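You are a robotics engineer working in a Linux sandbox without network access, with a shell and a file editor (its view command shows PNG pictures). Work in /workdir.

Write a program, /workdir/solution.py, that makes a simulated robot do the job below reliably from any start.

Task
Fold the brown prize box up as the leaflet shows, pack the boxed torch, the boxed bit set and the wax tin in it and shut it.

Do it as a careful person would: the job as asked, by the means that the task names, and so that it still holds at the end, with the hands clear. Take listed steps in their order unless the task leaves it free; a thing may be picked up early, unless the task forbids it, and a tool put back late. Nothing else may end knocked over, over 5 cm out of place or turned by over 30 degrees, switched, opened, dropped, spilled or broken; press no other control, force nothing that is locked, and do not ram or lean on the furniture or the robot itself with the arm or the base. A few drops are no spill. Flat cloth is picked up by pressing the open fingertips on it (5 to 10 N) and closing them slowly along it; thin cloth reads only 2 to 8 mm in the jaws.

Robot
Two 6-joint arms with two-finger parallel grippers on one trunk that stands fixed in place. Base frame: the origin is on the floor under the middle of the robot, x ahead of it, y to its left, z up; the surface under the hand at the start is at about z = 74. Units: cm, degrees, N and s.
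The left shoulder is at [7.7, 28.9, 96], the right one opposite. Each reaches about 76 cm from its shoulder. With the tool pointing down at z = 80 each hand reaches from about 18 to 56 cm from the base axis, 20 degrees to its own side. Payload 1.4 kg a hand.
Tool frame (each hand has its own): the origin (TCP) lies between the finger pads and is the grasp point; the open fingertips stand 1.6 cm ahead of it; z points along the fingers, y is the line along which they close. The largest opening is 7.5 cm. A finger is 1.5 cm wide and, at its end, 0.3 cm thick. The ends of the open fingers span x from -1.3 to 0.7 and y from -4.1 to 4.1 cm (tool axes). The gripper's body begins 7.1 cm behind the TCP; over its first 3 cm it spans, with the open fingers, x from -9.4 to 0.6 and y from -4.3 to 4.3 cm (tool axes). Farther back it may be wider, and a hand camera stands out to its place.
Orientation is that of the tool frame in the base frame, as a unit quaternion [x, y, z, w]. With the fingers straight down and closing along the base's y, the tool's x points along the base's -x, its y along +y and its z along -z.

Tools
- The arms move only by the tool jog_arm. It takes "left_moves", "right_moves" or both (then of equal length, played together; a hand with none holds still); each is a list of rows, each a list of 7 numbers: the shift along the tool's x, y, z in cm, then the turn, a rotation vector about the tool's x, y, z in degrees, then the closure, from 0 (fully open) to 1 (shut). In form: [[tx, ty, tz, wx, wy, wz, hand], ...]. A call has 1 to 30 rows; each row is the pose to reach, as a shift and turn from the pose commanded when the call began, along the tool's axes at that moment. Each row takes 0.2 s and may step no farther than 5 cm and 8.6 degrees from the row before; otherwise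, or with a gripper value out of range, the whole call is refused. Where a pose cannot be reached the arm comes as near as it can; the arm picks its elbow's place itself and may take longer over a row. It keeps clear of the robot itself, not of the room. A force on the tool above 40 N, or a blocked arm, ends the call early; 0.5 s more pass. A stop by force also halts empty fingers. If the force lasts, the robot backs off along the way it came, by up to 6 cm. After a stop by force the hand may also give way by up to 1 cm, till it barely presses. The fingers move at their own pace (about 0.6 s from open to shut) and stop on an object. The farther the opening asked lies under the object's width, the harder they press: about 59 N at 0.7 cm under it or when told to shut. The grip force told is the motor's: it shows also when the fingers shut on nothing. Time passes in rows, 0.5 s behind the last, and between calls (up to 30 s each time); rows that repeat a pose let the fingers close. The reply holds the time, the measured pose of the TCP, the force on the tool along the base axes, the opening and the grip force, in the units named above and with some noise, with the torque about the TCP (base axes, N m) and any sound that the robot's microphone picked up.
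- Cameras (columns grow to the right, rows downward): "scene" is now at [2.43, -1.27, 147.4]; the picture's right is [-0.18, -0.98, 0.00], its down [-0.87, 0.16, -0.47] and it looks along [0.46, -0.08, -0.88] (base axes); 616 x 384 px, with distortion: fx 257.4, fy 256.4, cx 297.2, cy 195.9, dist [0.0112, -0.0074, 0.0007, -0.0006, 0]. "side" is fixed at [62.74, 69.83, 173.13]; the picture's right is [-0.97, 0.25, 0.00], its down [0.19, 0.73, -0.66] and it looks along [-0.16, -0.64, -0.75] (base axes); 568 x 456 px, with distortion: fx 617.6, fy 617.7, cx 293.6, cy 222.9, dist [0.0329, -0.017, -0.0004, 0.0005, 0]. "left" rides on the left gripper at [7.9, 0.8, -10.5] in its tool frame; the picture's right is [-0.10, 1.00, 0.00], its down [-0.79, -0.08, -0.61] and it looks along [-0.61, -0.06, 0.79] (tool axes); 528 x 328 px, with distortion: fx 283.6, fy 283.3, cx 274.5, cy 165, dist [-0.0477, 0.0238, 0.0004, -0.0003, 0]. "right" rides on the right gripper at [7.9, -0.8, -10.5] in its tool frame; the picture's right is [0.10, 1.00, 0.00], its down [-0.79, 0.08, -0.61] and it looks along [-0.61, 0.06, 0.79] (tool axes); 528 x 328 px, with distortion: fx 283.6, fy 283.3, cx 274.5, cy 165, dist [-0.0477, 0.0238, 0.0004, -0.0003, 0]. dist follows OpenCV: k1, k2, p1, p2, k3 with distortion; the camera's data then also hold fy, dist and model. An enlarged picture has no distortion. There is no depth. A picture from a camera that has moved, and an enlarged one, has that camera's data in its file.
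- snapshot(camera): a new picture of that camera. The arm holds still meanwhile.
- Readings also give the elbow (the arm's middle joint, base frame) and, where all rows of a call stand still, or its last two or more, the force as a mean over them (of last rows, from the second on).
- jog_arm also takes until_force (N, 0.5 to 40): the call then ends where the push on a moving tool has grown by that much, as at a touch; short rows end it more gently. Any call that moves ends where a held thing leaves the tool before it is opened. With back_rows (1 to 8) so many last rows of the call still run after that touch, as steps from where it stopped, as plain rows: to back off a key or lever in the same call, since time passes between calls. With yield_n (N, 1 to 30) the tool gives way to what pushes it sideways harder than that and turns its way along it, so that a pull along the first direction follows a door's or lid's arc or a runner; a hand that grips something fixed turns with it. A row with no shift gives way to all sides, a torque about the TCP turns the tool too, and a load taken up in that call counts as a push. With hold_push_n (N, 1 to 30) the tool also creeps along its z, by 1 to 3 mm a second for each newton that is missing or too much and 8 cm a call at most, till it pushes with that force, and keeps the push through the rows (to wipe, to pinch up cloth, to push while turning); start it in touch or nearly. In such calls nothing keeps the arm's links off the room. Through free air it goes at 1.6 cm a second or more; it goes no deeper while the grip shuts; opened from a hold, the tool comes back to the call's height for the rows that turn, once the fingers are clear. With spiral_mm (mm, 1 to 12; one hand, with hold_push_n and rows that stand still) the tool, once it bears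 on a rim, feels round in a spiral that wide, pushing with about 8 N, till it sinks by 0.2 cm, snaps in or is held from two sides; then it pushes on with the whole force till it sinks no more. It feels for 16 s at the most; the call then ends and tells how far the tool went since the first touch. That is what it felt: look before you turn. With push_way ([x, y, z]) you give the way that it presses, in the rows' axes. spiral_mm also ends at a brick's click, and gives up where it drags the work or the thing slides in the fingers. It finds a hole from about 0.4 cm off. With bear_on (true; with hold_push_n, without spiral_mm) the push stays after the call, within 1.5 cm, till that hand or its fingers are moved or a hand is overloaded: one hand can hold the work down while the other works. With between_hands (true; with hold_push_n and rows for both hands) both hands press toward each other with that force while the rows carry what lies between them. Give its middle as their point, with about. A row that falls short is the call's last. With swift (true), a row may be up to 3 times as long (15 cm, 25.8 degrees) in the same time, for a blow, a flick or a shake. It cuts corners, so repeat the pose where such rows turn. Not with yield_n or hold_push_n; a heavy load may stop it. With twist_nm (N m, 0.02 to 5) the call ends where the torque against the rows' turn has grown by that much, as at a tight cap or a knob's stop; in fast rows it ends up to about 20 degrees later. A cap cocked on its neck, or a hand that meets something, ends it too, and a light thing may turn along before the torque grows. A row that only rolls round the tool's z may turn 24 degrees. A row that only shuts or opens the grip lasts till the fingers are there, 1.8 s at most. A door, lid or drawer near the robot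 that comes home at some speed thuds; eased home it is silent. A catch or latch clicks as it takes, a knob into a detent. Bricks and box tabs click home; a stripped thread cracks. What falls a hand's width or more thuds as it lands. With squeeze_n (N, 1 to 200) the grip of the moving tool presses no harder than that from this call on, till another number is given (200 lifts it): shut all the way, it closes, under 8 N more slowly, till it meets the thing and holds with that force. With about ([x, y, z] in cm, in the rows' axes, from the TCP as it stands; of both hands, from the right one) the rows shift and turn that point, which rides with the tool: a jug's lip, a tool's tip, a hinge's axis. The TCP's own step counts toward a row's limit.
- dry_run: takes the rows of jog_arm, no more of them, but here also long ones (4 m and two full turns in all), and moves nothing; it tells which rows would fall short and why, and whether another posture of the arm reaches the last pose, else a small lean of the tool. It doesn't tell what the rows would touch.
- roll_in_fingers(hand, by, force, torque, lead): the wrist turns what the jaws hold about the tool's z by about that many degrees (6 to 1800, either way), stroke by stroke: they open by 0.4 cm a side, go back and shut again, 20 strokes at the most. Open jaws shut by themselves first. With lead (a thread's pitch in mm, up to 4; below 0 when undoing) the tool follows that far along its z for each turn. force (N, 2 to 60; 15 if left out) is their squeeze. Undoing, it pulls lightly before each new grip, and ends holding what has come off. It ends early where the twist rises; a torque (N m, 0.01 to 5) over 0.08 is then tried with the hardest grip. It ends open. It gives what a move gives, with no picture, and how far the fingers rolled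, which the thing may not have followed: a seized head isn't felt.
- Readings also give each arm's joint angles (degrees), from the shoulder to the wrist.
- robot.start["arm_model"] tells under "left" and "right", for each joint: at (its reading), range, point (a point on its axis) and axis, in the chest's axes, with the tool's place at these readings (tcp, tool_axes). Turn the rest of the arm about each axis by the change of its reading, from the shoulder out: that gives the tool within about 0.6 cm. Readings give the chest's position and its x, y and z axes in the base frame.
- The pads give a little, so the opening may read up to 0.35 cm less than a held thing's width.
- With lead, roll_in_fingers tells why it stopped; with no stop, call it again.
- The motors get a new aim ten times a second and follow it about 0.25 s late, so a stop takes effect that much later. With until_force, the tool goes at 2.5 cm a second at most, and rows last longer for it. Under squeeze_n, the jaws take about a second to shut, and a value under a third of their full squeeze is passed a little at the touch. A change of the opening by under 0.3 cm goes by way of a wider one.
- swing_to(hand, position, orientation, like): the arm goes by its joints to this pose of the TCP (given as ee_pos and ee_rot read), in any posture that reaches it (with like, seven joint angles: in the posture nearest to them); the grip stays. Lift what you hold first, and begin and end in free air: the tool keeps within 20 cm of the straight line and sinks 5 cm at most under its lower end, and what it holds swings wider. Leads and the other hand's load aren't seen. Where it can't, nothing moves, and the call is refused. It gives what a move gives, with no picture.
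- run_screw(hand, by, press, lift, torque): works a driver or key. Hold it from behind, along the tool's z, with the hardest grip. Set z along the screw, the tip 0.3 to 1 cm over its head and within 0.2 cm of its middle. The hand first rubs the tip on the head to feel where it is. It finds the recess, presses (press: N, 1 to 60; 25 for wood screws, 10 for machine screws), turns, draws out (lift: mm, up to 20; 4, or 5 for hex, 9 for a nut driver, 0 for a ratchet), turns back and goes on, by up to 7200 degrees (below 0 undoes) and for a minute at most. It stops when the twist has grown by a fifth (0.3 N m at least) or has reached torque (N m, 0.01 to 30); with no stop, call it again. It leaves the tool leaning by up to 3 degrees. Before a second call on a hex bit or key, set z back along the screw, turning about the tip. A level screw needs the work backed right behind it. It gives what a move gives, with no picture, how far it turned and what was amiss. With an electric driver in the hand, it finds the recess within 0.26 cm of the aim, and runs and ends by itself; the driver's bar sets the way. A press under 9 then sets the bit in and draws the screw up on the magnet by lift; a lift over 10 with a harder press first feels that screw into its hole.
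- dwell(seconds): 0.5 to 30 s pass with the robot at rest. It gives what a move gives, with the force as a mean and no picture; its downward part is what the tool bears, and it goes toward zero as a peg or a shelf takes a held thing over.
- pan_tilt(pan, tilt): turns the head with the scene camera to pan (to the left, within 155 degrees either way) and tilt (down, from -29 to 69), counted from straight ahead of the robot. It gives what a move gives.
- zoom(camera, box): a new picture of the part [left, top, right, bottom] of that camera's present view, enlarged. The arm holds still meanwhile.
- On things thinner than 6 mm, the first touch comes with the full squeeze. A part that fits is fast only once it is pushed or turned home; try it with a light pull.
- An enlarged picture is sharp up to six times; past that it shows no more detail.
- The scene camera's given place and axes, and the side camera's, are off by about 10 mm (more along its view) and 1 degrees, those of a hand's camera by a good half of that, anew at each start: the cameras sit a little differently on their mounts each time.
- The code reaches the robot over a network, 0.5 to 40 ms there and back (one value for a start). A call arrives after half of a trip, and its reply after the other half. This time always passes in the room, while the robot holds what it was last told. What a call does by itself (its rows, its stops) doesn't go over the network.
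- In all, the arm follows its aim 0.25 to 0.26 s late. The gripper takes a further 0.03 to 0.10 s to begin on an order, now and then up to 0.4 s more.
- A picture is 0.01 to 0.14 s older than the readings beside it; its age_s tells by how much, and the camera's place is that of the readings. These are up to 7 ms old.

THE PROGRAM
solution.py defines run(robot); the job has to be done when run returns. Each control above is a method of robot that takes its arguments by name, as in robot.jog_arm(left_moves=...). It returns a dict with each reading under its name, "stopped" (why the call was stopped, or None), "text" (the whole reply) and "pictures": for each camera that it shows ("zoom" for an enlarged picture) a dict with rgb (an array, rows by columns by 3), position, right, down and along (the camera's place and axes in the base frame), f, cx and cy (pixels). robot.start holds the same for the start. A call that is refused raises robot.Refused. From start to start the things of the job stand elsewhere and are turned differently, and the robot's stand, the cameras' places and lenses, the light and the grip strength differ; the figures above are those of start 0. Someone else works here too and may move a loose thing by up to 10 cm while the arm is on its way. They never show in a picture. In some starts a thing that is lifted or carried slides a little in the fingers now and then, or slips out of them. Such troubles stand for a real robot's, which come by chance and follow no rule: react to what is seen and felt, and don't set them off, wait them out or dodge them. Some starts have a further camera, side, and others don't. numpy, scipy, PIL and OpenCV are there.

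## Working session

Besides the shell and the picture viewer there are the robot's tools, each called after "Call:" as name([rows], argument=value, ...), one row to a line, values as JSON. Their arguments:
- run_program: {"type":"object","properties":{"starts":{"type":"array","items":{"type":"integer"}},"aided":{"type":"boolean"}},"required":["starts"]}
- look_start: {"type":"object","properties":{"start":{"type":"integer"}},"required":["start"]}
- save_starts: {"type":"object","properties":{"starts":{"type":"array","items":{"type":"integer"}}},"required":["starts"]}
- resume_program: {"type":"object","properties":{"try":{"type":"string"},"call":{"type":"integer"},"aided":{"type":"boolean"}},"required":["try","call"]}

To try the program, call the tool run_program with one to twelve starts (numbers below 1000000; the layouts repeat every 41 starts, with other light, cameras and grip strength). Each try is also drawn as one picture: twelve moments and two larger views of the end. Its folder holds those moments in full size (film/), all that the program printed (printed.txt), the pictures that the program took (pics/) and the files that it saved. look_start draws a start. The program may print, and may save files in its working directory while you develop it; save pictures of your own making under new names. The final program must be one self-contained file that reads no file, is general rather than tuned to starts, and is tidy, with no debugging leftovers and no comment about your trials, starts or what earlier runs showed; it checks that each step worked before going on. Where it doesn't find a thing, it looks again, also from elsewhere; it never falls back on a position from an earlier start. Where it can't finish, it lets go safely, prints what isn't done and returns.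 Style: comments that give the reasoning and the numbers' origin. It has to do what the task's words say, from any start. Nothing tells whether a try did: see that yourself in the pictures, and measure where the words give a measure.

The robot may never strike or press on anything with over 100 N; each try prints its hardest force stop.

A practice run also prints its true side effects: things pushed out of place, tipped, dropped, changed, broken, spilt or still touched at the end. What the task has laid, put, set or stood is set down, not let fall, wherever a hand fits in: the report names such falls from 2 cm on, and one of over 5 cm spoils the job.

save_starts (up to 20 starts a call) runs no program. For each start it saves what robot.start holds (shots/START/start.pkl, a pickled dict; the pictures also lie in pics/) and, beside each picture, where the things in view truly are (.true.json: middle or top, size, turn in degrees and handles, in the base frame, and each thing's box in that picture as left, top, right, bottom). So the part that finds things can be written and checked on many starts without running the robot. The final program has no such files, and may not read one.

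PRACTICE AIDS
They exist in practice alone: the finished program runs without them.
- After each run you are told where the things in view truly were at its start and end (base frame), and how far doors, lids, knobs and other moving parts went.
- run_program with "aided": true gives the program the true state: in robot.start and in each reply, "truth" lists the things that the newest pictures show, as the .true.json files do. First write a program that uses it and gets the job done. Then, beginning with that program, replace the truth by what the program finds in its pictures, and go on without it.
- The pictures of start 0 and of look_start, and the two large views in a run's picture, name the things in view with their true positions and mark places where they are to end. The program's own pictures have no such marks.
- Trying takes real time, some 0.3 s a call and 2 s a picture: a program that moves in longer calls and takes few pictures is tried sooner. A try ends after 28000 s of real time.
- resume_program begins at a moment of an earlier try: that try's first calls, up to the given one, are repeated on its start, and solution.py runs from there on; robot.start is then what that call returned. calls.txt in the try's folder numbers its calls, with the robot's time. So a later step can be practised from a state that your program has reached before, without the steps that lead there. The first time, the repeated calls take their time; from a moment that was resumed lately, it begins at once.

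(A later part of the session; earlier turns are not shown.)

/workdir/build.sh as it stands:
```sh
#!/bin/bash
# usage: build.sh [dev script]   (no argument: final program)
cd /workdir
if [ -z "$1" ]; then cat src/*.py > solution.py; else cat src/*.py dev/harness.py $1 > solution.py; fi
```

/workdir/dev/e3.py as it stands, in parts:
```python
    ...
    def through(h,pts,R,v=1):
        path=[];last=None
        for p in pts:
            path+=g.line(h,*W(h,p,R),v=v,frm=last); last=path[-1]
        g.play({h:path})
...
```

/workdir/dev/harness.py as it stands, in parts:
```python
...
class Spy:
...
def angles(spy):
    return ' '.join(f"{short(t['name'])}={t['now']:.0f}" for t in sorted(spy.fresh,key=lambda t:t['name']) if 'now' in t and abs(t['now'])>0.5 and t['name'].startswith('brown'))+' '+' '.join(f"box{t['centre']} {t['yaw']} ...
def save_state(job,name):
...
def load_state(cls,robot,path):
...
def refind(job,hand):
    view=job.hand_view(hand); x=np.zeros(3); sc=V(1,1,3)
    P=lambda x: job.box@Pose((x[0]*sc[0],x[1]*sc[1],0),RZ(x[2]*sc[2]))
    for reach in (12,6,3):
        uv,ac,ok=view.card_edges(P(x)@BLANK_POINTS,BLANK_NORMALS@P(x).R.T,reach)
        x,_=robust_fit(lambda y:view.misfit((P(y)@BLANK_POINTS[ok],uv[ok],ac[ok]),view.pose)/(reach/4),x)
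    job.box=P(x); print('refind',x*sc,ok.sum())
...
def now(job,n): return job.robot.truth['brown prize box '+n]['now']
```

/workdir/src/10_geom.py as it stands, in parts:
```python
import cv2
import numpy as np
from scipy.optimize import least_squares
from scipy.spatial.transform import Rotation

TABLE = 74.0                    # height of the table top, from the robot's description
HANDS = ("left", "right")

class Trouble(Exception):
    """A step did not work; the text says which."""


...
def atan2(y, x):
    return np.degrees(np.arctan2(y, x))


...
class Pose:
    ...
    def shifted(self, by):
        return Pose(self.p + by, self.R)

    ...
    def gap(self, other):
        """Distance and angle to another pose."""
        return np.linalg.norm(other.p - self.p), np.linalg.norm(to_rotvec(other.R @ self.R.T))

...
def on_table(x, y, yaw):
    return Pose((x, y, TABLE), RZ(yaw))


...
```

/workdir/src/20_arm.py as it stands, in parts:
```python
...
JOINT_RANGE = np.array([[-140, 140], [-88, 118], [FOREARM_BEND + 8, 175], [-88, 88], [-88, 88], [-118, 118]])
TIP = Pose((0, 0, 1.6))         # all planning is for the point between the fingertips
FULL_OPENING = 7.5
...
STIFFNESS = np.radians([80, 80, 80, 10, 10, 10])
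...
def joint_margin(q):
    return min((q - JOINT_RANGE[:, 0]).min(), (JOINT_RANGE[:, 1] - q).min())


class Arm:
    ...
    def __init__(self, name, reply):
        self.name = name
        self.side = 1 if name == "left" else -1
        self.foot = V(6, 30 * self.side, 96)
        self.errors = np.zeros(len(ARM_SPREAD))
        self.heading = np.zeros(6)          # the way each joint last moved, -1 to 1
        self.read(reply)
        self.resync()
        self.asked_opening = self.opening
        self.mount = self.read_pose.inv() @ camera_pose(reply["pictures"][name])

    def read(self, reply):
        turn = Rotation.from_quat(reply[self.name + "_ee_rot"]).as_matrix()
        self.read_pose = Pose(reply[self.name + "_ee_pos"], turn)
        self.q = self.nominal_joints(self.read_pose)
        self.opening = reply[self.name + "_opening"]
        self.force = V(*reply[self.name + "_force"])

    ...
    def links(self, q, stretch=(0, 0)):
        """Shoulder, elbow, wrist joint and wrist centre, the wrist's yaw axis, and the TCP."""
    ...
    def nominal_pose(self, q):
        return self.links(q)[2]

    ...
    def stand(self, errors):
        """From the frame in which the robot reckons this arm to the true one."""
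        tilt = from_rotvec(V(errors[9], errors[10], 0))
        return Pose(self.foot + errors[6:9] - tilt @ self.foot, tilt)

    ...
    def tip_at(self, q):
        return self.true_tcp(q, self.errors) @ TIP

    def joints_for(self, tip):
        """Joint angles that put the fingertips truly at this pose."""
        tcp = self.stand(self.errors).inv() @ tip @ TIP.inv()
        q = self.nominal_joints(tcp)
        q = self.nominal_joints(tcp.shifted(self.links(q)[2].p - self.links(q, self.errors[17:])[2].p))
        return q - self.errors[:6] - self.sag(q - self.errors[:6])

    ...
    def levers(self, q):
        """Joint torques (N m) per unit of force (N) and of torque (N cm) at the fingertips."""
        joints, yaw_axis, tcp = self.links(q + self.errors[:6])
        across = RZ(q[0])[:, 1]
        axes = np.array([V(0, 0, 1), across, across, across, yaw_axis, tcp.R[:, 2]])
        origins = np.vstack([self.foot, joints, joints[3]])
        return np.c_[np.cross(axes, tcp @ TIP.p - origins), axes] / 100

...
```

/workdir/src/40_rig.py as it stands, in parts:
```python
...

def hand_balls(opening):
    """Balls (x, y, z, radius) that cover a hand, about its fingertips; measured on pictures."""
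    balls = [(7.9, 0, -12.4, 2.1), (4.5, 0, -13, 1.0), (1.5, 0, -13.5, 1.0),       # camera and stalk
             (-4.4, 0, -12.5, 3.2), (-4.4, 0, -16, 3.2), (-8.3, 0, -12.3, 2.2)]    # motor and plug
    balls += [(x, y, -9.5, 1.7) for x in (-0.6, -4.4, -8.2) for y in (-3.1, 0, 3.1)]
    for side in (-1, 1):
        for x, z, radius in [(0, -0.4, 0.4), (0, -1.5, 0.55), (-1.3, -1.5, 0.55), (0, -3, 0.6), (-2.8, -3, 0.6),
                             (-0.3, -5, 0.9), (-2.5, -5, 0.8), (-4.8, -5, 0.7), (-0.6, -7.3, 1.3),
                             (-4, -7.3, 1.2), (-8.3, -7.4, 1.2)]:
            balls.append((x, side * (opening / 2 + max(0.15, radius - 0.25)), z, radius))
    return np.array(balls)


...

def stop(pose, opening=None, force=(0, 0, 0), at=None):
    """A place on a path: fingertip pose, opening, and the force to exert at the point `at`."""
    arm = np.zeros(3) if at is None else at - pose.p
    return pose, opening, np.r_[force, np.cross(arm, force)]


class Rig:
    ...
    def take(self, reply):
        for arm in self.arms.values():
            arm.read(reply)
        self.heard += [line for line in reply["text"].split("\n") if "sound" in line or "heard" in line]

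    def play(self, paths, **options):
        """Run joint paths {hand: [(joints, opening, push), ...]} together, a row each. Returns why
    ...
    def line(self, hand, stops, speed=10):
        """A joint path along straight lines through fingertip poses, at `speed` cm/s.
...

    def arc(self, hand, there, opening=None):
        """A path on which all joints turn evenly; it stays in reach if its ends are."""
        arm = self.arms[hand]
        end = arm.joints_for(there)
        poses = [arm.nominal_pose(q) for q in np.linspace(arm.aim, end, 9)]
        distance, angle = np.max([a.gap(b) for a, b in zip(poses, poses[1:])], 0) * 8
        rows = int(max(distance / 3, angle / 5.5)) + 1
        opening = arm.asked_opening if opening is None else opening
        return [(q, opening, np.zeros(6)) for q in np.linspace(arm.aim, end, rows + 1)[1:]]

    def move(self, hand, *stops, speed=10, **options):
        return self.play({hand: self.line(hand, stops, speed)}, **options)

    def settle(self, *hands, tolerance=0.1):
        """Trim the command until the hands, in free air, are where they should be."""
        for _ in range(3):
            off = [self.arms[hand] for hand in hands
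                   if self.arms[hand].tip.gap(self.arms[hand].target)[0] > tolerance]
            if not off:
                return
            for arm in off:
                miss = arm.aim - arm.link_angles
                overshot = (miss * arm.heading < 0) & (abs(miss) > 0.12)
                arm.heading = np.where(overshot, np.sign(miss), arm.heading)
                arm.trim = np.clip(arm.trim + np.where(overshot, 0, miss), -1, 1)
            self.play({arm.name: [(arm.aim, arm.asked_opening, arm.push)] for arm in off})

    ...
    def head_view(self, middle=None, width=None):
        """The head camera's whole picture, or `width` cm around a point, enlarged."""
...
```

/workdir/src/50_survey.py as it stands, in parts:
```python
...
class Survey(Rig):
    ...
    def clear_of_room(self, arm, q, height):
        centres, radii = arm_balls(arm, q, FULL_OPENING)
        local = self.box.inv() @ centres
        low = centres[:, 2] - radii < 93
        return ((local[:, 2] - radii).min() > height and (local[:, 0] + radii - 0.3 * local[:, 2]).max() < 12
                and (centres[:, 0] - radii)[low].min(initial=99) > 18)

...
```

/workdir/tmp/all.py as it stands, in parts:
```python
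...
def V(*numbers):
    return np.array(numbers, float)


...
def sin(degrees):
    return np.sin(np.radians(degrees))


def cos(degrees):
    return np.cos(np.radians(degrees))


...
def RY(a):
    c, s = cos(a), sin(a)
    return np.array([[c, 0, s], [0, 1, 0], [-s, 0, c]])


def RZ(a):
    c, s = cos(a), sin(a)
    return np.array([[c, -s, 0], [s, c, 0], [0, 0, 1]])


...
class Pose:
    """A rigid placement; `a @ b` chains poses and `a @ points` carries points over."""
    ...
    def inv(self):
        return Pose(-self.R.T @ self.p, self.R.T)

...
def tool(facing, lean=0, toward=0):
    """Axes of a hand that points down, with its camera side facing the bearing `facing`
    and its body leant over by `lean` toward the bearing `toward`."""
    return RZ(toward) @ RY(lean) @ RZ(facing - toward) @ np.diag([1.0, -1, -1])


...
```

Call:
resume_program(try="runs/020_start16", call=137, aided=true)

```text
start 16: the program ran to its end; ended at 463 s after 26 calls; force stops 0; side effects: prize is still touched; picture: runs/026_start16/film.png
truly, at the start (base frame, cm): brown prize box middle [40.1, -11.9, 74.1], turned -177.0 degrees; boxed torch middle [54.6, 19.0, 75.3], turned -179.0 degrees; brown prize box inside top [40.1, -12.1, 74.3], turned -177.0 degrees; boxed bit set middle [30.2, 15.0, 75.0], turned -155.0 degrees; wax tin middle [40.4, 21.6, 75.0], turned 174.0 degrees; brown prize box right side middle [29.4, -12.4, 74.1], turned to 0.0 degrees (shut 90.0, open 0.0); brown prize box right front ear middle [29.0, -2.5, 74.1], turned to -0.0 degrees (shut 90.0, open 0.0); brown prize box right back ear middle [29.8, -22.0, 74.1], turned to 0.0 degrees (shut 90.0, open 0.0); brown prize box front wall middle [39.7, -2.2, 74.1],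 turned to -0.0 degrees (shut 90.0, open 0.0); steel ball middle [37.3, 32.0, 75.9], turned -90.0 degrees; brown prize box wall top middle [39.5, 0.2, 74.1], turned to 0.0 degrees (shut 90.0, open 0.0); brown prize box inner wall middle [39.4, 2.5, 74.1], turned to 0.0 degrees (shut 90.0, open 0.0); steel ball middle [37.3, 36.0, 75.9], turned -90.0 degrees; brown prize box back wall middle [40.5, -21.6, 74.1], turned to -0.0 degrees (shut 90.0, open 0.0); teal cell middle [41.5, 33.8, 75.7], turned -90.0 degrees; thumb nut middle [30.2, 39.5, 74.6], turned -90.0 degrees
truly, at the end (base frame, cm): brown prize box middle [44.6, -12.2, 74.1], turned 177.0 degrees; boxed torch middle [54.6, 19.0, 75.3], turned -179.0 degrees; brown prize box inside top [44.6, -12.4, 74.3], turned 177.0 degrees; boxed bit set middle [30.2, 15.0, 75.0], turned -155.0 degrees; wax tin middle [40.4, 21.6, 75.0], turned 174.0 degrees; brown prize box back wall middle [44.1, -21.9, 74.1], turned to 0.2 degrees (shut 90.0, open 0.0); brown prize box right front ear middle [36.1, -1.9, 76.2], turned to -1.2 degrees (shut 90.0, open 0.0); brown prize box right side middle [35.7, -11.7, 76.2], turned to 81.6 degrees (shut 90.0, open 0.0); brown prize box right back ear middle [35.1, -21.4, 76.1], turned to -1.2 degrees (shut 90.0, open 0.0); brown prize box left back ear middle [54.7, -22.5, 74.2], turned to 0.3 degrees (shut 90.0, open 0.0); brown prize box left side middle [55.3, -12.8, 74.2], turned to 0.2 degrees (shut 90.0, open 0.0); brown prize box lid middle [43.5, -31.1, 74.2], turned to -0.1 degrees (shut 90.0, open 0.0); brown prize box front wall middle [45.1, -2.5, 74.2], turned to 0.1 degrees (shut 90.0, open 0.0); brown prize box wall top middle [45.3, -0.1, 74.2], turned to -0.1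 degrees (shut 90.0, open 0.0); brown prize box inner wall middle [45.4, 2.2, 74.2], turned to -0.0 degrees (shut 90.0, open 0.0); brown prize box left lid wing middle [53.3, -32.0, 74.2], turned to 0.0 degrees (shut 90.0, open 0.0)
truly, parts that move: brown prize box right side turns from 90 (shut) to 0 (open) degrees: 0 at the start, 0 to 137.6 on the way, 81.6 at the end; brown prize box right front ear turns from 90 (shut) to 0 (open) degrees: -0 at the start, -6.7 to -0 on the way, -1.2 at the end; brown prize box right back ear turns from 90 (shut) to 0 (open) degrees: 0 at the start, -6.7 to 0 on the way, -1.2 at the end; brown prize box front wall turns from 90 (shut) to 0 (open) degrees: -0 at the start, -0 to 0.1 on the way, 0.1 at the end; brown prize box wall top turns from 90 (shut) to 0 (open) degrees: 0 at the start, -0.1 to 0 on the way, -0.1 at the end; brown prize box inner wall turns from 90 (shut) to 0 (open) degrees: 0 at the start, 0 to 0 on the way, -0 at the end; brown prize box back wall turns from 90 (shut) to 0 (open) degrees: -0 at the start, -0 to 0.2 on the way, 0.2 at the end; brown prize box left side turns from 90 (shut) to 0 (open) degrees: 0.1 at the start, 0.1 to 0.2 on the way, 0.2 at the end
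hold [ 0.19 -5.3  -0.07] err [-0.81 -0.3  -0.47] 0.0 F [  0.3   0.3 -23.5] RS=52 box[44.4, -12.1, 74.1] 177.0 0
[142]  l[-13.07   4.09   2.27]o0.0F[ 1 -1  2] r[ 0.24 -5.38 -0.07]o0.0F[ 0  0 24] RS=52 box[44.4, -12.1, 74.1] 177.0 0
(-12, 2.3): th51.9 tip[-12.1    4.07   2.26] F[ 0.3 -0.2 -1.6] [-6.  6.  2.] [44.4, -12.1, 74.1] 177.0
(-11, 2.5): th52.0 tip[-11.65   4.08   2.3 ] F[ 0.7  0.4 -0.4] [-5.  4.  1.] [44.4, -12.1, 74.1] 177.0
(-10, 2.8): th59.2 tip[-11.2    4.14   2.56] F[ 2.  -0.2 -1.5] [-7.  3.  3.] [44.4, -12.1, 74.1] 177.0
(-9, 3): th69.0 tip[-10.56   4.2    2.9 ] F[ 3.1 -1.  -3.4] [-6.  4.  4.] [44.4, -12.1, 74.1] 177.0
(-8, 3.1): th84.5 tip[-9.53  4.19  3.16] F[ 3.4 -1.5 -4.5] [-4. -0.  4.] [44.4, -12.1, 74.1] 177.0
(-7, 3.1): th96.5 tip[-8.74  4.09  2.85] F[ 3.1 -0.6 -2.6] [-8.  5.  2.] [44.4, -12.1, 74.1] 177.0
(-6, 3): th101.7 tip[-8.45  4.05  2.53] F[ 3.9 -0.3 -2.1] [-11.   8.   4.] [44.4, -12.1, 74.1] 177.0
(-5, 2.7): th120.9 tip[-7.56  4.06  2.26] F[ 4.  -0.2 -2.1] [-9.  5.  4.] [44.4, -12.1, 74.1] 177.0
(-4.5, 2.2): th131.0 tip[-7.12  3.98  1.98] F[ 4.7 -0.9 -3. ] [-11.   7.   3.] [44.4, -12.1, 74.1] 177.0
(-4.5, 1.5): th131.5 tip[-7.12  3.99  1.86] F[ 5.9 -2.5 -8.2] [-9.  6.  8.] [44.4, -12.1, 74.1] 177.0
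(-4.5, 0.8): th131.9 tip[-7.1   3.96  1.81] F[  7.   -4.  -11.9] [-10.   8.  12.] [44.4, -12.1, 74.1] 177.0
(-5, 0): th134.6 tip[-6.85  3.95  1.69] F[  7.8  -6.6 -17.6] [-8.  7. 16.] [44.5, -12.1, 74.1] 177.0
(-5, -1): th135.7 tip[-6.78  3.93  1.56] F[  8.9  -7.9 -20.9] [-9. 10. 19.] [44.5, -12.1, 74.1] 177.0
held: th137.6 tip[-6.68  3.83  1.54] F[  8.7  -7.7 -20.3] [-8.  8. 18.] [44.6, -12.2, 74.1] 177.0
[157]  l[-6.68  3.83  1.54]o0.0F[-8  8 18] r[ 0.36 -5.48 -0.1 ]o0.0F[ 0  1 23] RBE=-7 RFE=-7 RS=138 box[44.6, -12.2, 74.1] 177.0 0
(-5.5, 2): th134.9 tip[-6.74  3.78  1.92] F[ 2.3 -0.2 -1.7] [ 2. -5.  0.] [44.6, -12.2, 74.1] 177.0
(-7, 3): th108.9 tip[-7.94  4.34  2.35] F[0.6 0.5 1.7] [ 6. -7. -3.] [44.6, -12.2, 74.1] 177.0
(-9, 3): th88.4 tip[-9.26  4.2   2.53] F[-0.2  0.4  2.4] [ 5. -5. -1.] [44.6, -12.2, 74.1] 177.0
(-12, 3): th81.6 tip[-11.96   4.14   2.77] F[-0.  -0.4  0.7] [ 5. -4. -2.] [44.6, -12.2, 74.1] 177.0
== checkpoint h call 163 t 462.8
```

```bash
cd /workdir && cat > dev/x.py <<'E'
def run(robot):
    robot=Spy(robot); job=load_state(Survey,robot,'/workdir/runs/010_start16/ck_cal.pkl')
    for a in job.arms.values(): a.push=np.zeros(6); a.errors[8]+=0.15
    a=job.arms['right']
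    job.play({'left':job.arc('left',job.arms['left'].tip_at(V(40,-25,115,70,0,0)))})
    def fold(name,H,L,flip,tilt=0,last=27):
        A=3.0; N=28
        def P(lam,w,F=0,ask=None,dz=0,b=0):
            G=job.box@H
            return stop(G@Pose((A-w/2*cos(lam),0,0.3+w/2*sin(lam)+dz),RY(lam)@tool(flip,tilt,-90)),w if ask is None else ask,V(0,0,-F),G@V(A-b*w,0,0))
        def s(t):
            G=(job.box@H).inv()@a.tip; sg=np.sign(G.R[0,1]); f=G@V(0,sg*a.opening/2,0)
            print(f"{t}: th{now(job,name):.0f} w{a.opening:.2f} l{-sg*np.degrees(np.arcsin(G.R[2,1])):.0f} A{f[0]:.1f}",end=' | ')
        W=A+L
        job.play({'right':job.arc('right',*P(-2.3,W+0.46,dz=6)[:2])}); refind(job,'right')
        job.move('right',P(-2.3,W+0.46,dz=0.7))
        job.move('right',P(-3.3,W+0.46),P(-3.3,W+0.46,3,b=.5),P(-3.3,W,3,b=.5),P(-3.3,W,N,b=.4),speed=2)
        for S,lams in ((18,(14,)),(12,(20,)),(12,(12,20,last))):
            a.asked_opening=1.5
            job.move('right',*[P(-3.3,a.opening-0.3,N,1.5,b=.4)]*2,squeeze_n=S); s('sq'); job.move('right',P(-1,a.opening,N,1.5),speed=1)
            for lam in lams:
                job.move('right',P(lam,a.opening-0.3,N,1.5),speed=2); s(lam)
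            job.move('right',P(lam,a.opening,N,1.5),speed=3)
            job.take(robot.dwell(seconds=4)); s('held')
            if lam==last:
                for S in (15,20):
                    job.move('right',*[P(lam,a.opening-0.3,N,1.5)]*5,squeeze_n=S); s(S)
                job.take(robot.dwell(seconds=8)); s('held')
                break
            job.move('right',P(lam/2,W+.1,N/2),P(-2.3,W+.1,N,b=.4),speed=4); s('reseat'); print()
        robot.snapshot(camera='right')
        job.move('right',P(10,7,8),P(0,7,0),P(0,7,dz=7),speed=5); s('rel'); print(angles(robot))
    fold('right lid wing',Pose((-8.25,-20,0)),3.21,-90)
    fold('lid flap',Pose((0,-26.12,0),RZ(90)),3.16,90)
    fold('right side',Pose((-8.66,-2,0)),4.04,-90)
    save_state(job,'a')
E
./build.sh dev/x.py && python dev/mock0.py 16 2>&1| tail -1
```

```text
mock ok 126.9 85
```

Call:
resume_program(try="runs/010_start16", call=58, aided=true)

```text
start 16: the program ran to its end; ended at 301 s after 86 calls; force stops 1, the hardest at 40 N; side effects: none; picture: runs/027_start16/film.png
truly, at the start (base frame, cm): brown prize box middle [40.1, -11.9, 74.1], turned -177.0 degrees; boxed torch middle [54.6, 19.0, 75.3], turned -179.0 degrees; brown prize box inside top [40.1, -12.1, 74.3], turned -177.0 degrees; boxed bit set middle [30.2, 15.0, 75.0], turned -155.0 degrees; wax tin middle [40.4, 21.6, 75.0], turned 174.0 degrees; brown prize box right side middle [29.4, -12.4, 74.1], turned to 0.0 degrees (shut 90.0, open 0.0); brown prize box right front ear middle [29.0, -2.5, 74.1], turned to -0.0 degrees (shut 90.0, open 0.0); brown prize box right back ear middle [29.8, -22.0, 74.1], turned to 0.0 degrees (shut 90.0, open 0.0); brown prize box front wall middle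 [39.7, -2.2, 74.1], turned to -0.0 degrees (shut 90.0, open 0.0); steel ball middle [37.3, 32.0, 75.9], turned -90.0 degrees; brown prize box wall top middle [39.5, 0.2, 74.1], turned to 0.0 degrees (shut 90.0, open 0.0); brown prize box inner wall middle [39.4, 2.5, 74.1], turned to 0.0 degrees (shut 90.0, open 0.0); steel ball middle [37.3, 36.0, 75.9], turned -90.0 degrees; brown prize box back wall middle [40.5, -21.6, 74.1], turned to -0.0 degrees (shut 90.0, open 0.0); teal cell middle [41.5, 33.8, 75.7], turned -90.0 degrees; thumb nut middle [30.2, 39.5, 74.6], turned -90.0 degrees
truly, at the end (base frame, cm): brown prize box middle [41.1, -10.5, 74.2], turned -176.0 degrees; boxed torch middle [54.6, 19.0, 75.3], turned -179.0 degrees; brown prize box inside top [41.1, -10.6, 74.3], turned -176.0 degrees; boxed bit set middle [30.2, 15.0, 75.0], turned -155.0 degrees; wax tin middle [40.4, 21.6, 75.0], turned 174.0 degrees; brown prize box right side middle [30.6, -11.2, 75.1], turned to 28.6 degrees (shut 90.0, open 0.0); brown prize box right back ear middle [31.3, -20.8, 75.1], turned to 0.3 degrees (shut 90.0, open 0.0); brown prize box right front ear middle [30.0, -1.3, 75.1], turned to -0.0 degrees (shut 90.0, open 0.0); brown prize box back wall middle [41.7, -20.2, 74.2], turned to 0.0 degrees (shut 90.0, open 0.0); brown prize box front wall middle [40.4, -0.8, 74.2], turned to 0.3 degrees (shut 90.0, open 0.0); brown prize box wall top middle [40.3, 1.6, 74.2], turned to -0.0 degrees (shut 90.0, open 0.0); brown prize box right lid wing middle [32.8, -30.3, 74.8], turned to 23.7 degrees (shut 90.0, open 0.0); brown prize box inner wall middle [40.1, 4.0, 74.2], turned to -0.0 degrees (shut 90.0, open 0.0); brown prize box lid middle [42.3, -29.3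, 74.2], turned to -0.0 degrees (shut 90.0, open 0.0); brown prize box left side middle [51.8, -9.7, 74.2], turned to 0.2 degrees (shut 90.0, open 0.0); brown prize box left back ear middle [52.4, -19.4, 74.2], turned to 0.1 degrees (shut 90.0, open 0.0)
truly, parts that move: brown prize box right side turns from 90 (shut) to 0 (open) degrees: 0 at the start, 0 to 57.8 on the way, 28.6 at the end; brown prize box right front ear turns from 90 (shut) to 0 (open) degrees: -0 at the start, -0 to -0 on the way, -0 at the end; brown prize box right back ear turns from 90 (shut) to 0 (open) degrees: 0 at the start, 0 to 0.3 on the way, 0.3 at the end; brown prize box front wall turns from 90 (shut) to 0 (open) degrees: -0 at the start, -0 to 0.4 on the way, 0.3 at the end; brown prize box wall top turns from 90 (shut) to 0 (open) degrees: 0 at the start, 0 to 0 on the way, -0 at the end; brown prize box inner wall turns from 90 (shut) to 0 (open) degrees: 0 at the start, 0 to 0 on the way, -0 at the end; brown prize box back wall turns from 90 (shut) to 0 (open) degrees: -0 at the start, -0.2 to 0.3 on the way, 0 at the end; brown prize box right lid wing turns from 90 (shut) to 0 (open) degrees: 0 at the start, 0 to 46.3 on the way, 23.7 at the end
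refind [0.07 0.01 0.06] 109
sq: th0 w5.73 l-1 A1.9 | 14: th32 w5.39 l15 A2.4 | held: th23 w2.99 l19 A-0.1 | reseat: th12 w6.21 l4 A-0.5 | 
sq: th11 w3.66 l1 A-0.6 | 20: th38 w2.98 l26 A-0.0 | held: th38 w2.98 l26 A0.0 | reseat: th16 w6.21 l4 A-0.5 | 
sq: th16 w4.85 l2 A-0.6 | 12: th30 w3.01 l18 A-0.1 | 20: th38 w2.98 l26 A0.0 | 27: th46 w2.98 l33 A0.1 | held: th46 w2.98 l33 A0.1 | 15: th46 w2.98 l33 A0.1 | 20: th46 w2.96 l33 A0.1 | held: th46 w2.96 l33 A0.1 | rel: th24 w7.01 l-0 A2.8 | RLW=24 box[40.3, -11.9, 74.2] -177.0 0
refind [ 0.25 -0.02  0.52] 58
sq: th0 w6.21 l-3 A3.0 | 14: th31 w5.65 l14 A2.8 | held: th23 w2.98 l18 A0.1 | reseat: th10 w6.22 l3 A0.3 | 
sq: th8 w4.21 l-1 A0.3 | 20: th32 w2.98 l26 A0.3 | held: th32 w2.98 l26 A0.5 | reseat: th14 w6.26 l2 A0.7 | 
sq: th13 w4.54 l-1 A0.6 | 12: th28 w2.99 l17 A0.6 | 20: th36 w2.98 l25 A0.6 | 27: th43 w2.96 l31 A0.7 | held: th43 w2.94 l31 A0.8 | 15: th43 w2.94 l31 A0.7 | 20: th43 w2.94 l31 A0.7 | held: th43 w2.94 l31 A0.7 | rel: th22 w7.02 l0 A3.0 | LF=22 RLW=24 box[40.0, -10.5, 74.2] -176.0 0
refind [-0.27  1.39  0.68] 101
  >>[120] stopped in row 2 (right hand): the force on the tool passed its limit at 40 N (the readings are from after the stop); the commanded pose is now the me
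sq: th0 w6.54 l-3 A2.5 | 14: th0 w3.76 l15 A1.8 | held: th0 w1.50 l15 A1.7 | reseat: th0 w7.10 l0 A1.6 | 
sq: th0 w5.90 l-2 A1.5 | 20: th13 w3.90 l22 A1.5 | held: th13 w1.44 l22 A1.4 | reseat: th13 w7.12 l2 A1.1 | 
sq: th13 w5.81 l-1 A1.2 | 12: th38 w5.28 l16 A1.3 | 20: th49 w5.04 l24 A1.4 | 27: th58 w4.69 l31 A1.2 | held: th58 w4.67 l31 A1.2 | 15: th47 w3.71 l33 A0.5 | 20: th48 w3.71 l33 A0.5 | held: th48 w3.71 l33 A0.5 | rel: th29 w7.02 l1 A2.6 | RLW=24 RS=29 box[41.1, -10.5, 74.2] -176.0 0
== checkpoint a call 144 t 301.5
```

```bash
cd /workdir && cat > src/25_card.py <<'E'


# ------------------------------------------------------------------ the box
# Box frame: origin on the table under the middle of the box's floor, y toward the front
# wall, x toward the side that lies farther from the robot. Sizes were measured on
# rectified pictures of the flat blank.

CARD = 0.3


class Panel:
    """A stiff piece of the blank. Its frame lies in the middle of its crease, with x toward
    the panel that it hangs on, y along the crease and z out of the box's inner face."""

    def __init__(self, parent, corners):
        """`corners` go round the flat panel, from one end of its crease to the other."""
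        corners = np.c_[corners, np.full(len(corners), CARD / 2)]
        along = corners[-1] - corners[0]
        self.parent = parent
        self.flat = Pose(corners[0] + along / 2, RZ(atan2(along[1], along[0]) + 90))
        if (self.flat.inv() @ corners)[:, 0].mean() > 0:
            self.flat, corners = self.flat @ Pose(R=RZ(180)), corners[::-1]
        self.corners = self.flat.inv() @ corners
        self.low, self.high = self.corners.min(0), self.corners.max(0)
        self.length = -self.low[0]


def whole(*half):
    return list(half) + [(-x, y) for x, y in half[::-1]]


PANELS = {
    "floor": Panel(None, whole((8.66, -7.66), (8.66, 7.67))),
    "front wall": Panel("floor", whole((8.8, 7.67), (8.8, 11.76))),
    "wall top": Panel("front wall", whole((8.46, 11.76), (8.4, 12.45))),
    "inner wall": Panel("wall top", whole((8.4, 12.45), (8.06, 16.21), (6.62, 16.21), (6.3, 16.51),
                                          (3.3, 16.51), (3.0, 16.21))),
    "back wall": Panel("floor", whole((8.66, -7.66), (8.66, -11.76))),
    "lid": Panel("back wall", whole((8.26, -11.76), (8.26, -26.12))),
    "lid flap": Panel("lid", whole((7.68, -26.12), (6.5, -29.28)))}
SIDES = {"near": -1, "far": 1}
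for _side, _sign in SIDES.items():
    for _name, _parent, _corners in [
            ("side", "floor", [(8.66, 7.33), (12.7, 7.33), (12.7, -7.33), (8.66, -7.33)]),
            ("front ear", _side + " side", [(9.02, 7.33), (9.02, 12.52), (11.52, 12.52), (12.51, 10.52), (12.51, 7.33)]),
            ("back ear", _side + " side", [(9.02, -7.33), (9.02, -12.18), (11.5, -12.18), (12.51, -10.22),
                                           (12.51, -7.33)]),
            ("wing", "lid", [(8.25, -12.38), (9.33, -12.82), (10.13, -13.62), (10.83, -14.73), (11.46, -16.05),
                             (11.46, -24.1), (8.25, -25.33)])]:
        PANELS[_side + " " + _name] = Panel(_parent, np.array(_corners) * (_sign, 1))


class Card:
    """Where the box lies and how far each crease is folded (0 is flat)."""

    def __init__(self, pose, angles=None):
        self.pose, self.angles = pose, {**dict.fromkeys(PANELS, 0.0), **(angles or {})}
        self.crease, self.frame = {}, {}        # a panel's frame before and after its own fold
        carried = {None: pose}
        for name, panel in PANELS.items():
            self.crease[name] = carried[panel.parent] @ panel.flat
            self.frame[name] = self.crease[name] @ Pose(R=RY(self.angles[name]))
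            carried[name] = self.frame[name] @ panel.flat.inv()

    def bent(self, angles):
        return Card(self.pose, {**self.angles, **angles})

    def distance(self, points, names=PANELS):
        """From each point to the nearest of these panels."""
        nearest = np.full(len(points), 99.0)
        for name in names:
            local = (points - self.frame[name].p) @ self.frame[name].R
            outside = local - np.clip(local, PANELS[name].low, PANELS[name].high)
            nearest = np.minimum(nearest, np.sqrt((outside ** 2).sum(1)) - CARD / 2)
        return nearest
E
cat > src/60_plan.py <<'E'


# ------------------------------------------------------------------ choosing how to reach

def finger_edges(opening):
    """Points on the outer edges of both fingers, about the fingertips."""
    back = np.arange(0, 7.7, 0.1)
    thick = opening / 2 + np.interp(back, (0, 3, 7.7), (0.15, 0.75, 2.4))
    return np.vstack([np.c_[x, side * thick, -back] for x in (0.55 + 0 * back, -0.55 - back) for side in (-1, 1)])


def lifted(pose):
    """A pose raised so that the lower corner of the fingertips comes where their middle was."""
    return pose.shifted(V(0, 0, 0.55 * abs(pose.R[2, 0])))


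def up(place, height):
    return stop(place[0].shifted(V(0, 0, height)), place[1])


def apart(a, b):
    """The least distance between two sets of balls."""
    return (cdist(a[:, :3], b[:, :3]) - a[:, 3:] - b[:, 3]).min()


class Stroke:
    """One way for a hand to do something: its stops, the box's state at each, and a rating."""

    def __init__(self, hand, stops, cards, cost=0.0, detail=None):
        self.hand, self.stops, self.cards, self.cost, self.detail = hand, stops, cards, cost, detail
        self.score, self.balls = -np.inf, None


class Planner(Survey):
    def room_gap(self, balls):
        """The least distance of these balls to the robot's mounting plate and to the leaflet."""
        centres, radii = balls[:, :3], balls[:, 3]
        plate = np.hypot(np.maximum(centres[:, 0] - 11.5, 0), np.maximum(centres[:, 2] - 97, 0))
        local = self.backdrop.inv() @ centres
        return (np.minimum(plate, 0.25 * local[:, 2] - local[:, 0]) - radii).min()

    def rate(self, stroke, touching):
        """Score a stroke: 1 less its cost if it has room everywhere, under 0 if it cannot be done.
        Only the fingers may come near the panels named in `touching`."""
        arm = self.arms[stroke.hand]
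        keys = np.unique(np.r_[0, 1, np.linspace(0, len(stroke.stops) - 1, 7).round()].astype(int))
        joints, score, swept = [], 1.0, []
        for k in keys:
            joints.append(arm.joints_for(stroke.stops[k][0]))
            loaded = joints[-1] + arm.levers(joints[-1]) @ stroke.stops[k][2] / STIFFNESS
            score = min(score, (min(joint_margin(joints[-1]), joint_margin(loaded)) - 2) / 6)
            if score < 0:
                return stroke
        for k, q in zip(keys, joints):
            balls, card = arm_balls(arm, q, stroke.stops[k][1]), stroke.cards[k]
            gaps = card.distance(balls[:, :3], [name for name in PANELS if name not in touching]) - balls[:, 3]
            body = balls[FINGER_BALLS:]
            body_gaps = np.minimum(card.distance(body[:, :3]), body[:, 2] - TABLE - 2) - body[:, 3]
            score = min(score, gaps.min() / 0.6, body_gaps.min() / 1.2, self.room_gap(balls) / 1.5)
            if score < 0:
                return stroke
            swept.append(balls)
        stroke.score, stroke.balls = score - stroke.cost, np.vstack(swept)
        return stroke

    def ranked(self, strokes, touching, what):
        good = [stroke for stroke in strokes if self.rate(stroke, touching).balls is not None]
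        if not good:
            raise Trouble("no hand can reach " + what)
        return sorted(good, key=lambda stroke: -stroke.score)

    def attitudes(self, hand, place):
        """Hand axes worth trying at a place, each with a small cost for leaning."""
        arm = self.arms[hand]
        bearing = atan2(*(arm.foot - place)[1::-1])
        leans = [(0, 0)] + [(lean, toward) for lean in (18, 36) for toward in (-80, -40, 0, 40, 80)] + [(50, 0)]
        for (lean, toward), facing in product(leans, range(-100, 101, 25)):
            R = RZ(bearing) @ tool(facing, lean, toward)
            if joint_margin(arm.joints_for(Pose(place, R))) > 4:
                yield R, lean / 300

    def holds(self, hand, cards):
        """Ways to pin the box's floor to the table with shut fingers while it takes these states."""
        strokes = []
        for x, y in product((-4.5, 0, 4.5), (-4, 3)):
            spot = self.card.pose @ V(x, y, CARD - 0.15)
            for R, cost in self.attitudes(hand, spot + V(0, 0, 6)):
                down = stop(lifted(Pose(spot, R)), 0, V(0, 0, -HOLD_FORCE))
                strokes.append(Stroke(hand, [up(down, 6)] + [down] * len(cards), [self.card] + cards, cost))
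        return self.ranked(strokes, ["floor"], "the box's floor")

    def pair(self, strokes):
        """The best of these ranked strokes together with a hold for the other hand."""
        cards = strokes[0].cards
        holds, best = {}, (0, None, None)
        for stroke in strokes:
            if stroke.score < best[0]:
                break
            hand = other(stroke.hand)
            if hand not in holds:
                try:
                    holds[hand] = self.holds(hand, [cards[len(cards) // 2], cards[-1]])
                except Trouble:
                    holds[hand] = []
            for hold in holds[hand]:
                if hold.score < best[0]:
                    break
                score = min(stroke.score, hold.score, (apart(stroke.balls, hold.balls) - ARM_GAP) / 3)
                if score > best[0]:
                    best = score, stroke, hold
        if best[1] is None:
            raise Trouble("the hands have no room to work together")
        return best[1:]

    def travel(self, hand, place):
        """Bring a hand through free air to a stop, round whatever is in the way."""
        arm, mate = self.arms[hand], self.arms[other(hand)]
        opening = max(place[1], arm.asked_opening)
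        mate_balls = arm_balls(mate, mate.q, mate.opening)

        def room(q):
            balls = arm_balls(arm, q, opening)
            gaps = np.minimum(self.card.distance(balls[:, :3]), balls[:, 2] - TABLE - 4) - balls[:, 3]
            return min(gaps.min(), self.room_gap(balls), apart(balls, mate_balls) - ARM_GAP + 1, joint_margin(q))

        start, end = arm.aim, arm.joints_for(place[0])
        needed = min(2.0, room(start) - 0.1, room(end) - 0.1)
        chance, vias = np.random.default_rng(0), []
        for attempt in range(300):
            path = self.through(hand, vias + [end], place[1])
            if all(room(q) > needed for q, *_ in path):
                return self.run(hand, path)
            shares = sorted(chance.uniform(0, 1, 1 + attempt % 2))
            pull = chance.uniform(0.1, min(1, 0.3 + attempt / 20), 6)
            vias = [(1 - pull) * (start + share * (end - start)) + pull * arm.parked for share in shares]
        raise Trouble("there is no free way for the %s hand" % hand)

    def rest(self, *hands):
        for hand in hands:
            arm = self.arms[hand]
            if abs(arm.aim - arm.parked).max() > 3:
                self.travel(hand, stop(arm.tip_at(arm.parked), arm.asked_opening))

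    def pin(self, hold):
        above, down = hold.stops[:2]
        self.travel(hold.hand, above)
        self.go(hold.hand, up(down, 0.8), up(down, 0), up(down, 0), down, speed=6)

    def unpin(self, hold):
        above, down = hold.stops[:2]
        self.go(hold.hand, up(down, 0), above, speed=6)
E
python - <<'E'
s=open('src/10_geom.py').read()
s=s.replace("import cv2","from itertools import product\n\nimport cv2").replace("from scipy.spatial.transform","from scipy.spatial.distance import cdist\nfrom scipy.spatial.transform")
s=s.replace('''class Trouble''','''def other(hand):
    return HANDS[hand == "left"]


class Trouble''')
open('src/10_geom.py','w').write(s)
s=open('src/20_arm.py').read()
s=s.replace("TIP = Pose((0, 0, 1.6))         # all planning is for the point between the fingertips","# All planning is for the point between the fingertips: 1.6 cm ahead, less what they give.\nTIP = Pose((0, 0, 1.45))")
s=s.replace("        self.errors = np.zeros","        self.parked = V(self.side * 25, -20, 112, 70, 0, 0)       # out of the head camera's way\n        self.errors = np.zeros")
open('src/20_arm.py','w').write(s)
s=open('src/40_rig.py').read()
i=s.index("def hand_balls"); j=s.index("def stop(")
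s=s[:i]+'''# Balls (x, y, z, radius) about the fingertips that cover a hand, measured on pictures:
# first both fingers, then camera, stalk, motor, plug and the plate that carries the fingers.
FINGER = [(0, -0.4, 0.4), (0, -1.5, 0.55), (-1.3, -1.5, 0.55), (0, -3, 0.6), (-1.4, -3, 0.6), (-2.8, -3, 0.6),
          (-0.3, -5, 0.9), (-2.5, -5, 0.8), (-4.8, -5, 0.7), (-0.6, -7.3, 1.3), (-4, -7.3, 1.2), (-8.3, -7.4, 1.2)]
FINGER_BALLS = 2 * len(FINGER)
HAND_BALLS = np.array(
    [(x, side * (radius - 0.25), z, radius) for side in (-1, 1) for x, z, radius in FINGER]
    + [(7.9, 0, -12.4, 2.1), (4.5, 0, -13, 1.0), (1.5, 0, -13.5, 1.0), (-4.4, 0, -12.5, 3.2), (-4.4, 0, -16, 3.2),
       (-8.3, 0, -12.3, 2.2)] + [(x, y, -9.5, 1.7) for x in (-0.6, -4.4, -8.2) for y in (-3.1, 0, 3.1)])
ARM_GAP = 3.0       # the robot, reckoning without the calibration, refuses to bring its arms nearer
HOLD_FORCE = 16     # a crease resists with about 3 N; this pins the box safely against that


def arm_balls(arm, q, opening):
    """Balls that cover hand, wrist and forearm."""
    joints, axis, tcp = arm.links(q + arm.errors[:6])
    hand = HAND_BALLS[:, :3].copy()
    hand[:FINGER_BALLS, 1] += np.sign(hand[:FINGER_BALLS, 1]) * opening / 2
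    centres = [(tcp @ TIP) @ hand, [joints[3], joints[3] + 4.5 * axis, joints[3] + 7 * axis],
               np.linspace(joints[2], joints[1], 7)]
    return np.c_[arm.stand(arm.errors) @ np.vstack(centres), np.r_[HAND_BALLS[:, 3], [3.4] * 3, [3.8] * 7]]


'''+s[j:]
i=s.index("    def arc("); j=s.index("    def settle")
s=s[:i]+'''    def through(self, hand, postures, opening):
        """A path through these joint angles on which all joints turn evenly."""
        arm, path = self.arms[hand], []
        for start, end in zip([arm.aim] + postures, postures):
            poses = [arm.nominal_pose(q) for q in np.linspace(start, end, 5)]
            distance, angle = np.max([a.gap(b) for a, b in zip(poses, poses[1:])], 0) * 4
            rows = int(max(distance / 3, angle / 6)) + 1
            path += [(q, opening, np.zeros(6)) for q in np.linspace(start, end, rows + 1)[1:]]
        return path

    def arc(self, hand, there, opening=None):
        arm = self.arms[hand]
        return self.through(hand, [arm.joints_for(there)], arm.asked_opening if opening is None else opening)

    def move(self, hand, *stops, speed=10, **options):
        return self.play({hand: self.line(hand, stops, speed)}, **options)

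    def run(self, hand, path, **options):
        why = self.play({hand: path}, **options)
        if why:
            raise Trouble("the %s hand was stopped (%s)" % (hand, why))

    def go(self, hand, *stops, speed=10, **options):
        self.run(hand, self.line(hand, stops, speed), **options)

    def wait(self, seconds):
        self.take(self.robot.dwell(seconds=seconds))

'''+s[j:]
open('src/40_rig.py','w').write(s)
s=open('src/50_survey.py').read()
s=s.replace("        centres, radii = arm_balls(arm, q, FULL_OPENING)\n","        balls = arm_balls(arm, q, FULL_OPENING)\n        centres, radii = balls[:, :3], balls[:, 3]\n")
open('src/50_survey.py','w').write(s)
E
cat > src/70_fold.py <<'E'


# ------------------------------------------------------------------ folding

PINCH_FORCE = 24


class Pinch:
    """A hand astride a crease: one finger stands on the card `inside` cm from it, the other is
    beyond the flap's edge. Rocking the hand about the first finger carries the flap up."""

    def __init__(self, crease, along, facing, tilt, inside):
        self.frame = crease @ Pose((inside, along, CARD / 2))
        self.axes = tool(facing, tilt, 90)

    def at(self, rock, width, force=0.0, asked=None, share=0.0):
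        """`share` is the part of the force that the outer finger bears."""
        pose = lifted(self.frame @ Pose(R=RY(rock)) @ Pose((-width / 2, 0, 0), self.axes))
        return stop(pose, width if asked is None else asked, V(0, 0, -force), self.frame @ V(-share * width, 0, 0))


class Folder(Planner):
    def plan_pinch(self, name, places, rock):
        panel, angle = PANELS[name], self.card.angles[name]
        crease, strokes = self.card.crease[name], []
        inside = min(7.05 - panel.length * max(cos(angle), 0), 3.8)
        for hand, along, facing, tilt in product(HANDS, places, (-90, 90), (0, -12, 12, -24, 24)):
            pinch = Pinch(crease, along, facing, tilt, inside)
            stops = [up(pinch.at(-3, 7.5), 5.5), pinch.at(-3, 7.5, PINCH_FORCE), pinch.at(rock, 6, PINCH_FORCE),
                     pinch.at(rock, 2, PINCH_FORCE)]
            strokes.append(Stroke(hand, stops, [self.card] * 4, abs(tilt) / 60 + abs(along - places[0]) / 100, pinch))
        return self.ranked(strokes, [name, panel.parent], "the " + name)[0], inside

    def pinch_stroke(self, name, places, most):
        length, angle = PANELS[name].length, self.card.angles[name]
        rock = np.interp(angle, (0, 8, 18), (12, 20, 26))
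        stroke, inside = self.plan_pinch(name, places, rock)
        hand, at, arm = stroke.hand, stroke.detail.at, self.arms[stroke.hand]
        width = inside + length * cos(angle) + CARD / 2 * sin(angle)
        least = (inside * sin(most) + CARD / 2 * (1 + cos(most))) / sin(most - rock)
        self.travel(hand, stroke.stops[0])
        self.go(hand, up(at(-3.3, 7.5), 0.7))
        self.go(hand, at(-3.3, 7.5), at(-3.3, 7.5, 3, share=0.5), at(-3.3, width, 3, share=0.5),
                at(-3.3, width, PINCH_FORCE, share=0.4), speed=2)
        arm.asked_opening = least
        self.go(hand, *[at(-3.3, width - 0.3, PINCH_FORCE, least, 0.4)] * 2, squeeze_n=14 if angle < 8 else 12)
        self.note('sq', hand, name)
        self.go(hand, at(-1, arm.opening, PINCH_FORCE, least), speed=1)
        for now in np.linspace(0, rock, 4)[1:]:
            self.go(hand, at(now, max(arm.opening - 0.3, least), PINCH_FORCE, least), speed=1.5)
            self.note(round(now), hand, name)
        if arm.opening < 4.5:
            self.go(hand, at(rock, least, PINCH_FORCE, least), speed=2, squeeze_n=18)
            self.wait(6)
        else:
            self.wait(1)
        self.note('held', hand, name)
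        arm.asked_opening = arm.opening
        self.go(hand, at(rock / 2, 7.5, 8), at(0, 7.5), up(at(0, 7.5), 5.5), speed=5, squeeze_n=200)

    def raise_flap(self, name, places, most, enough):
        for _ in range(8):
            self.pinch_stroke(name, places, most)
            self.observe(name)
            if self.card.angles[name] > enough:
                return
        raise Trouble("the %s does not stay up" % name)
E
cat >> dev/harness.py <<'E'
TN=lambda n:'brown prize box '+n.replace('near','right').replace('far','left').replace('wing','lid wing')
def true_card(things,old=None):
    T={t['name']:t for t in things}; ang=dict(old.angles) if old else {}
    ang.update({n:T[TN(n)]['now'] for n in PANELS if TN(n) in T})
    c=Card(Pose(),ang); src=[];dst=[]
    for n,p in PANELS.items():
        k='brown prize box' if n=='floor' else TN(n)
        if k in T and (n in('floor','near side','far side','front wall','back wall') or TN(p.parent) in T and n in('lid','near front ear','far front ear','near back ear','far back ear')): src.append((c.frame[n]@((p.low+p.high)/2))[:2]); dst.append(T[k]['centre'][:2])
    src=np.array(src);dst=np.array(dst); a=src-src.mean(0);b=dst-dst.mean(0)
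    yaw=atan2((a[:,0]*b[:,1]-a[:,1]*b[:,0]).sum(),(a*b).sum()); p=dst.mean(0)-RZ(yaw)[:2,:2]@src.mean(0)
    return Card(on_table(*p,yaw),ang)
def brief(c): return f"({c.pose.p[0]:.1f},{c.pose.p[1]:.1f},{c.pose.yaw:.1f}) "+' '.join(f"{''.join(w[0] for w in n.split()) if 'wing' not in n else n[0]+'W'}={a:.0f}" for n,a in c.angles.items() if abs(a)>1.5)
class Aided:
    def note(s,tag,hand,*names):
        a=s.arms[hand]; print(f"{tag}:"+','.join(f"{s.robot.truth[TN(n)]['now']:.0f}" if TN(n) in s.robot.truth else '?' for n in names)+f"/{a.opening:.1f}",end=' ')
    def observe(s,*names):
        if 'mock' in vars(s.robot._r):
            s.card=s.card.bent({n:min(s.card.angles[n]+30,88) for n in names}); return
        s.head_view(s.card.pose@V(0,0,2),34); T=list(s.robot.fresh)
        for n in names:
            if TN(n) not in [t['name'] for t in T]: s.head_view(s.card.frame[n].p,25); T+=s.robot.fresh
        c=true_card(T,s.card); s.card=Card(s.fix@c.pose,c.angles); s.box=s.card.pose; print(f'[{s.robot.n}]',brief(s.card))
def upgrade(job):
    job.card=Card(job.box); job.backdrop=job.box@Pose((15,0,0)); job.fix=job.box@true_card(job.robot.truth.values()).pose.inv()
    for a in job.arms.values(): a.push=np.zeros(6); a.parked=V(a.side*25,-20,112,70,0,0)
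E
cat > dev/x.py <<'E'
class Job(Aided,Folder): pass
def run(robot):
    robot=Spy(robot); job=load_state(Job,robot,'/workdir/runs/010_start16/ck_cal.pkl'); upgrade(job)
    job.rest('left')
    job.raise_flap('near side',(0,-4,4),131,72); save_state(job,'a')
    job.raise_flap('far side',(0,-4,4),131,72); save_state(job,'b')
E
./build.sh dev/x.py && time python dev/mock0.py 16 2>&1| tail -4
```

```text
sq:0/2.7 4:0/2.7 8:0/2.7 12:0/2.7 held:0/2.7 sq:0/2.8 9:0/2.8 17:0/2.8 26:0/2.8 held:0/2.8 sq:0/3.0 9:0/3.0 17:0/3.0 26:0/3.0 held:0/3.0 sq:0/2.7 4:0/2.7 8:0/2.7 12:0/2.7 held:0/2.7 sq:0/2.8 9:0/2.8 17:0/2.8 26:0/2.8 held:0/2.8 sq:0/3.0 9:0/3.0 17:0/3.0 26:0/3.0 held:0/3.0 mock ok 106.50000000000001 67
real	0m1.662s
user	0m1.485s
sys	0m0.155s
```

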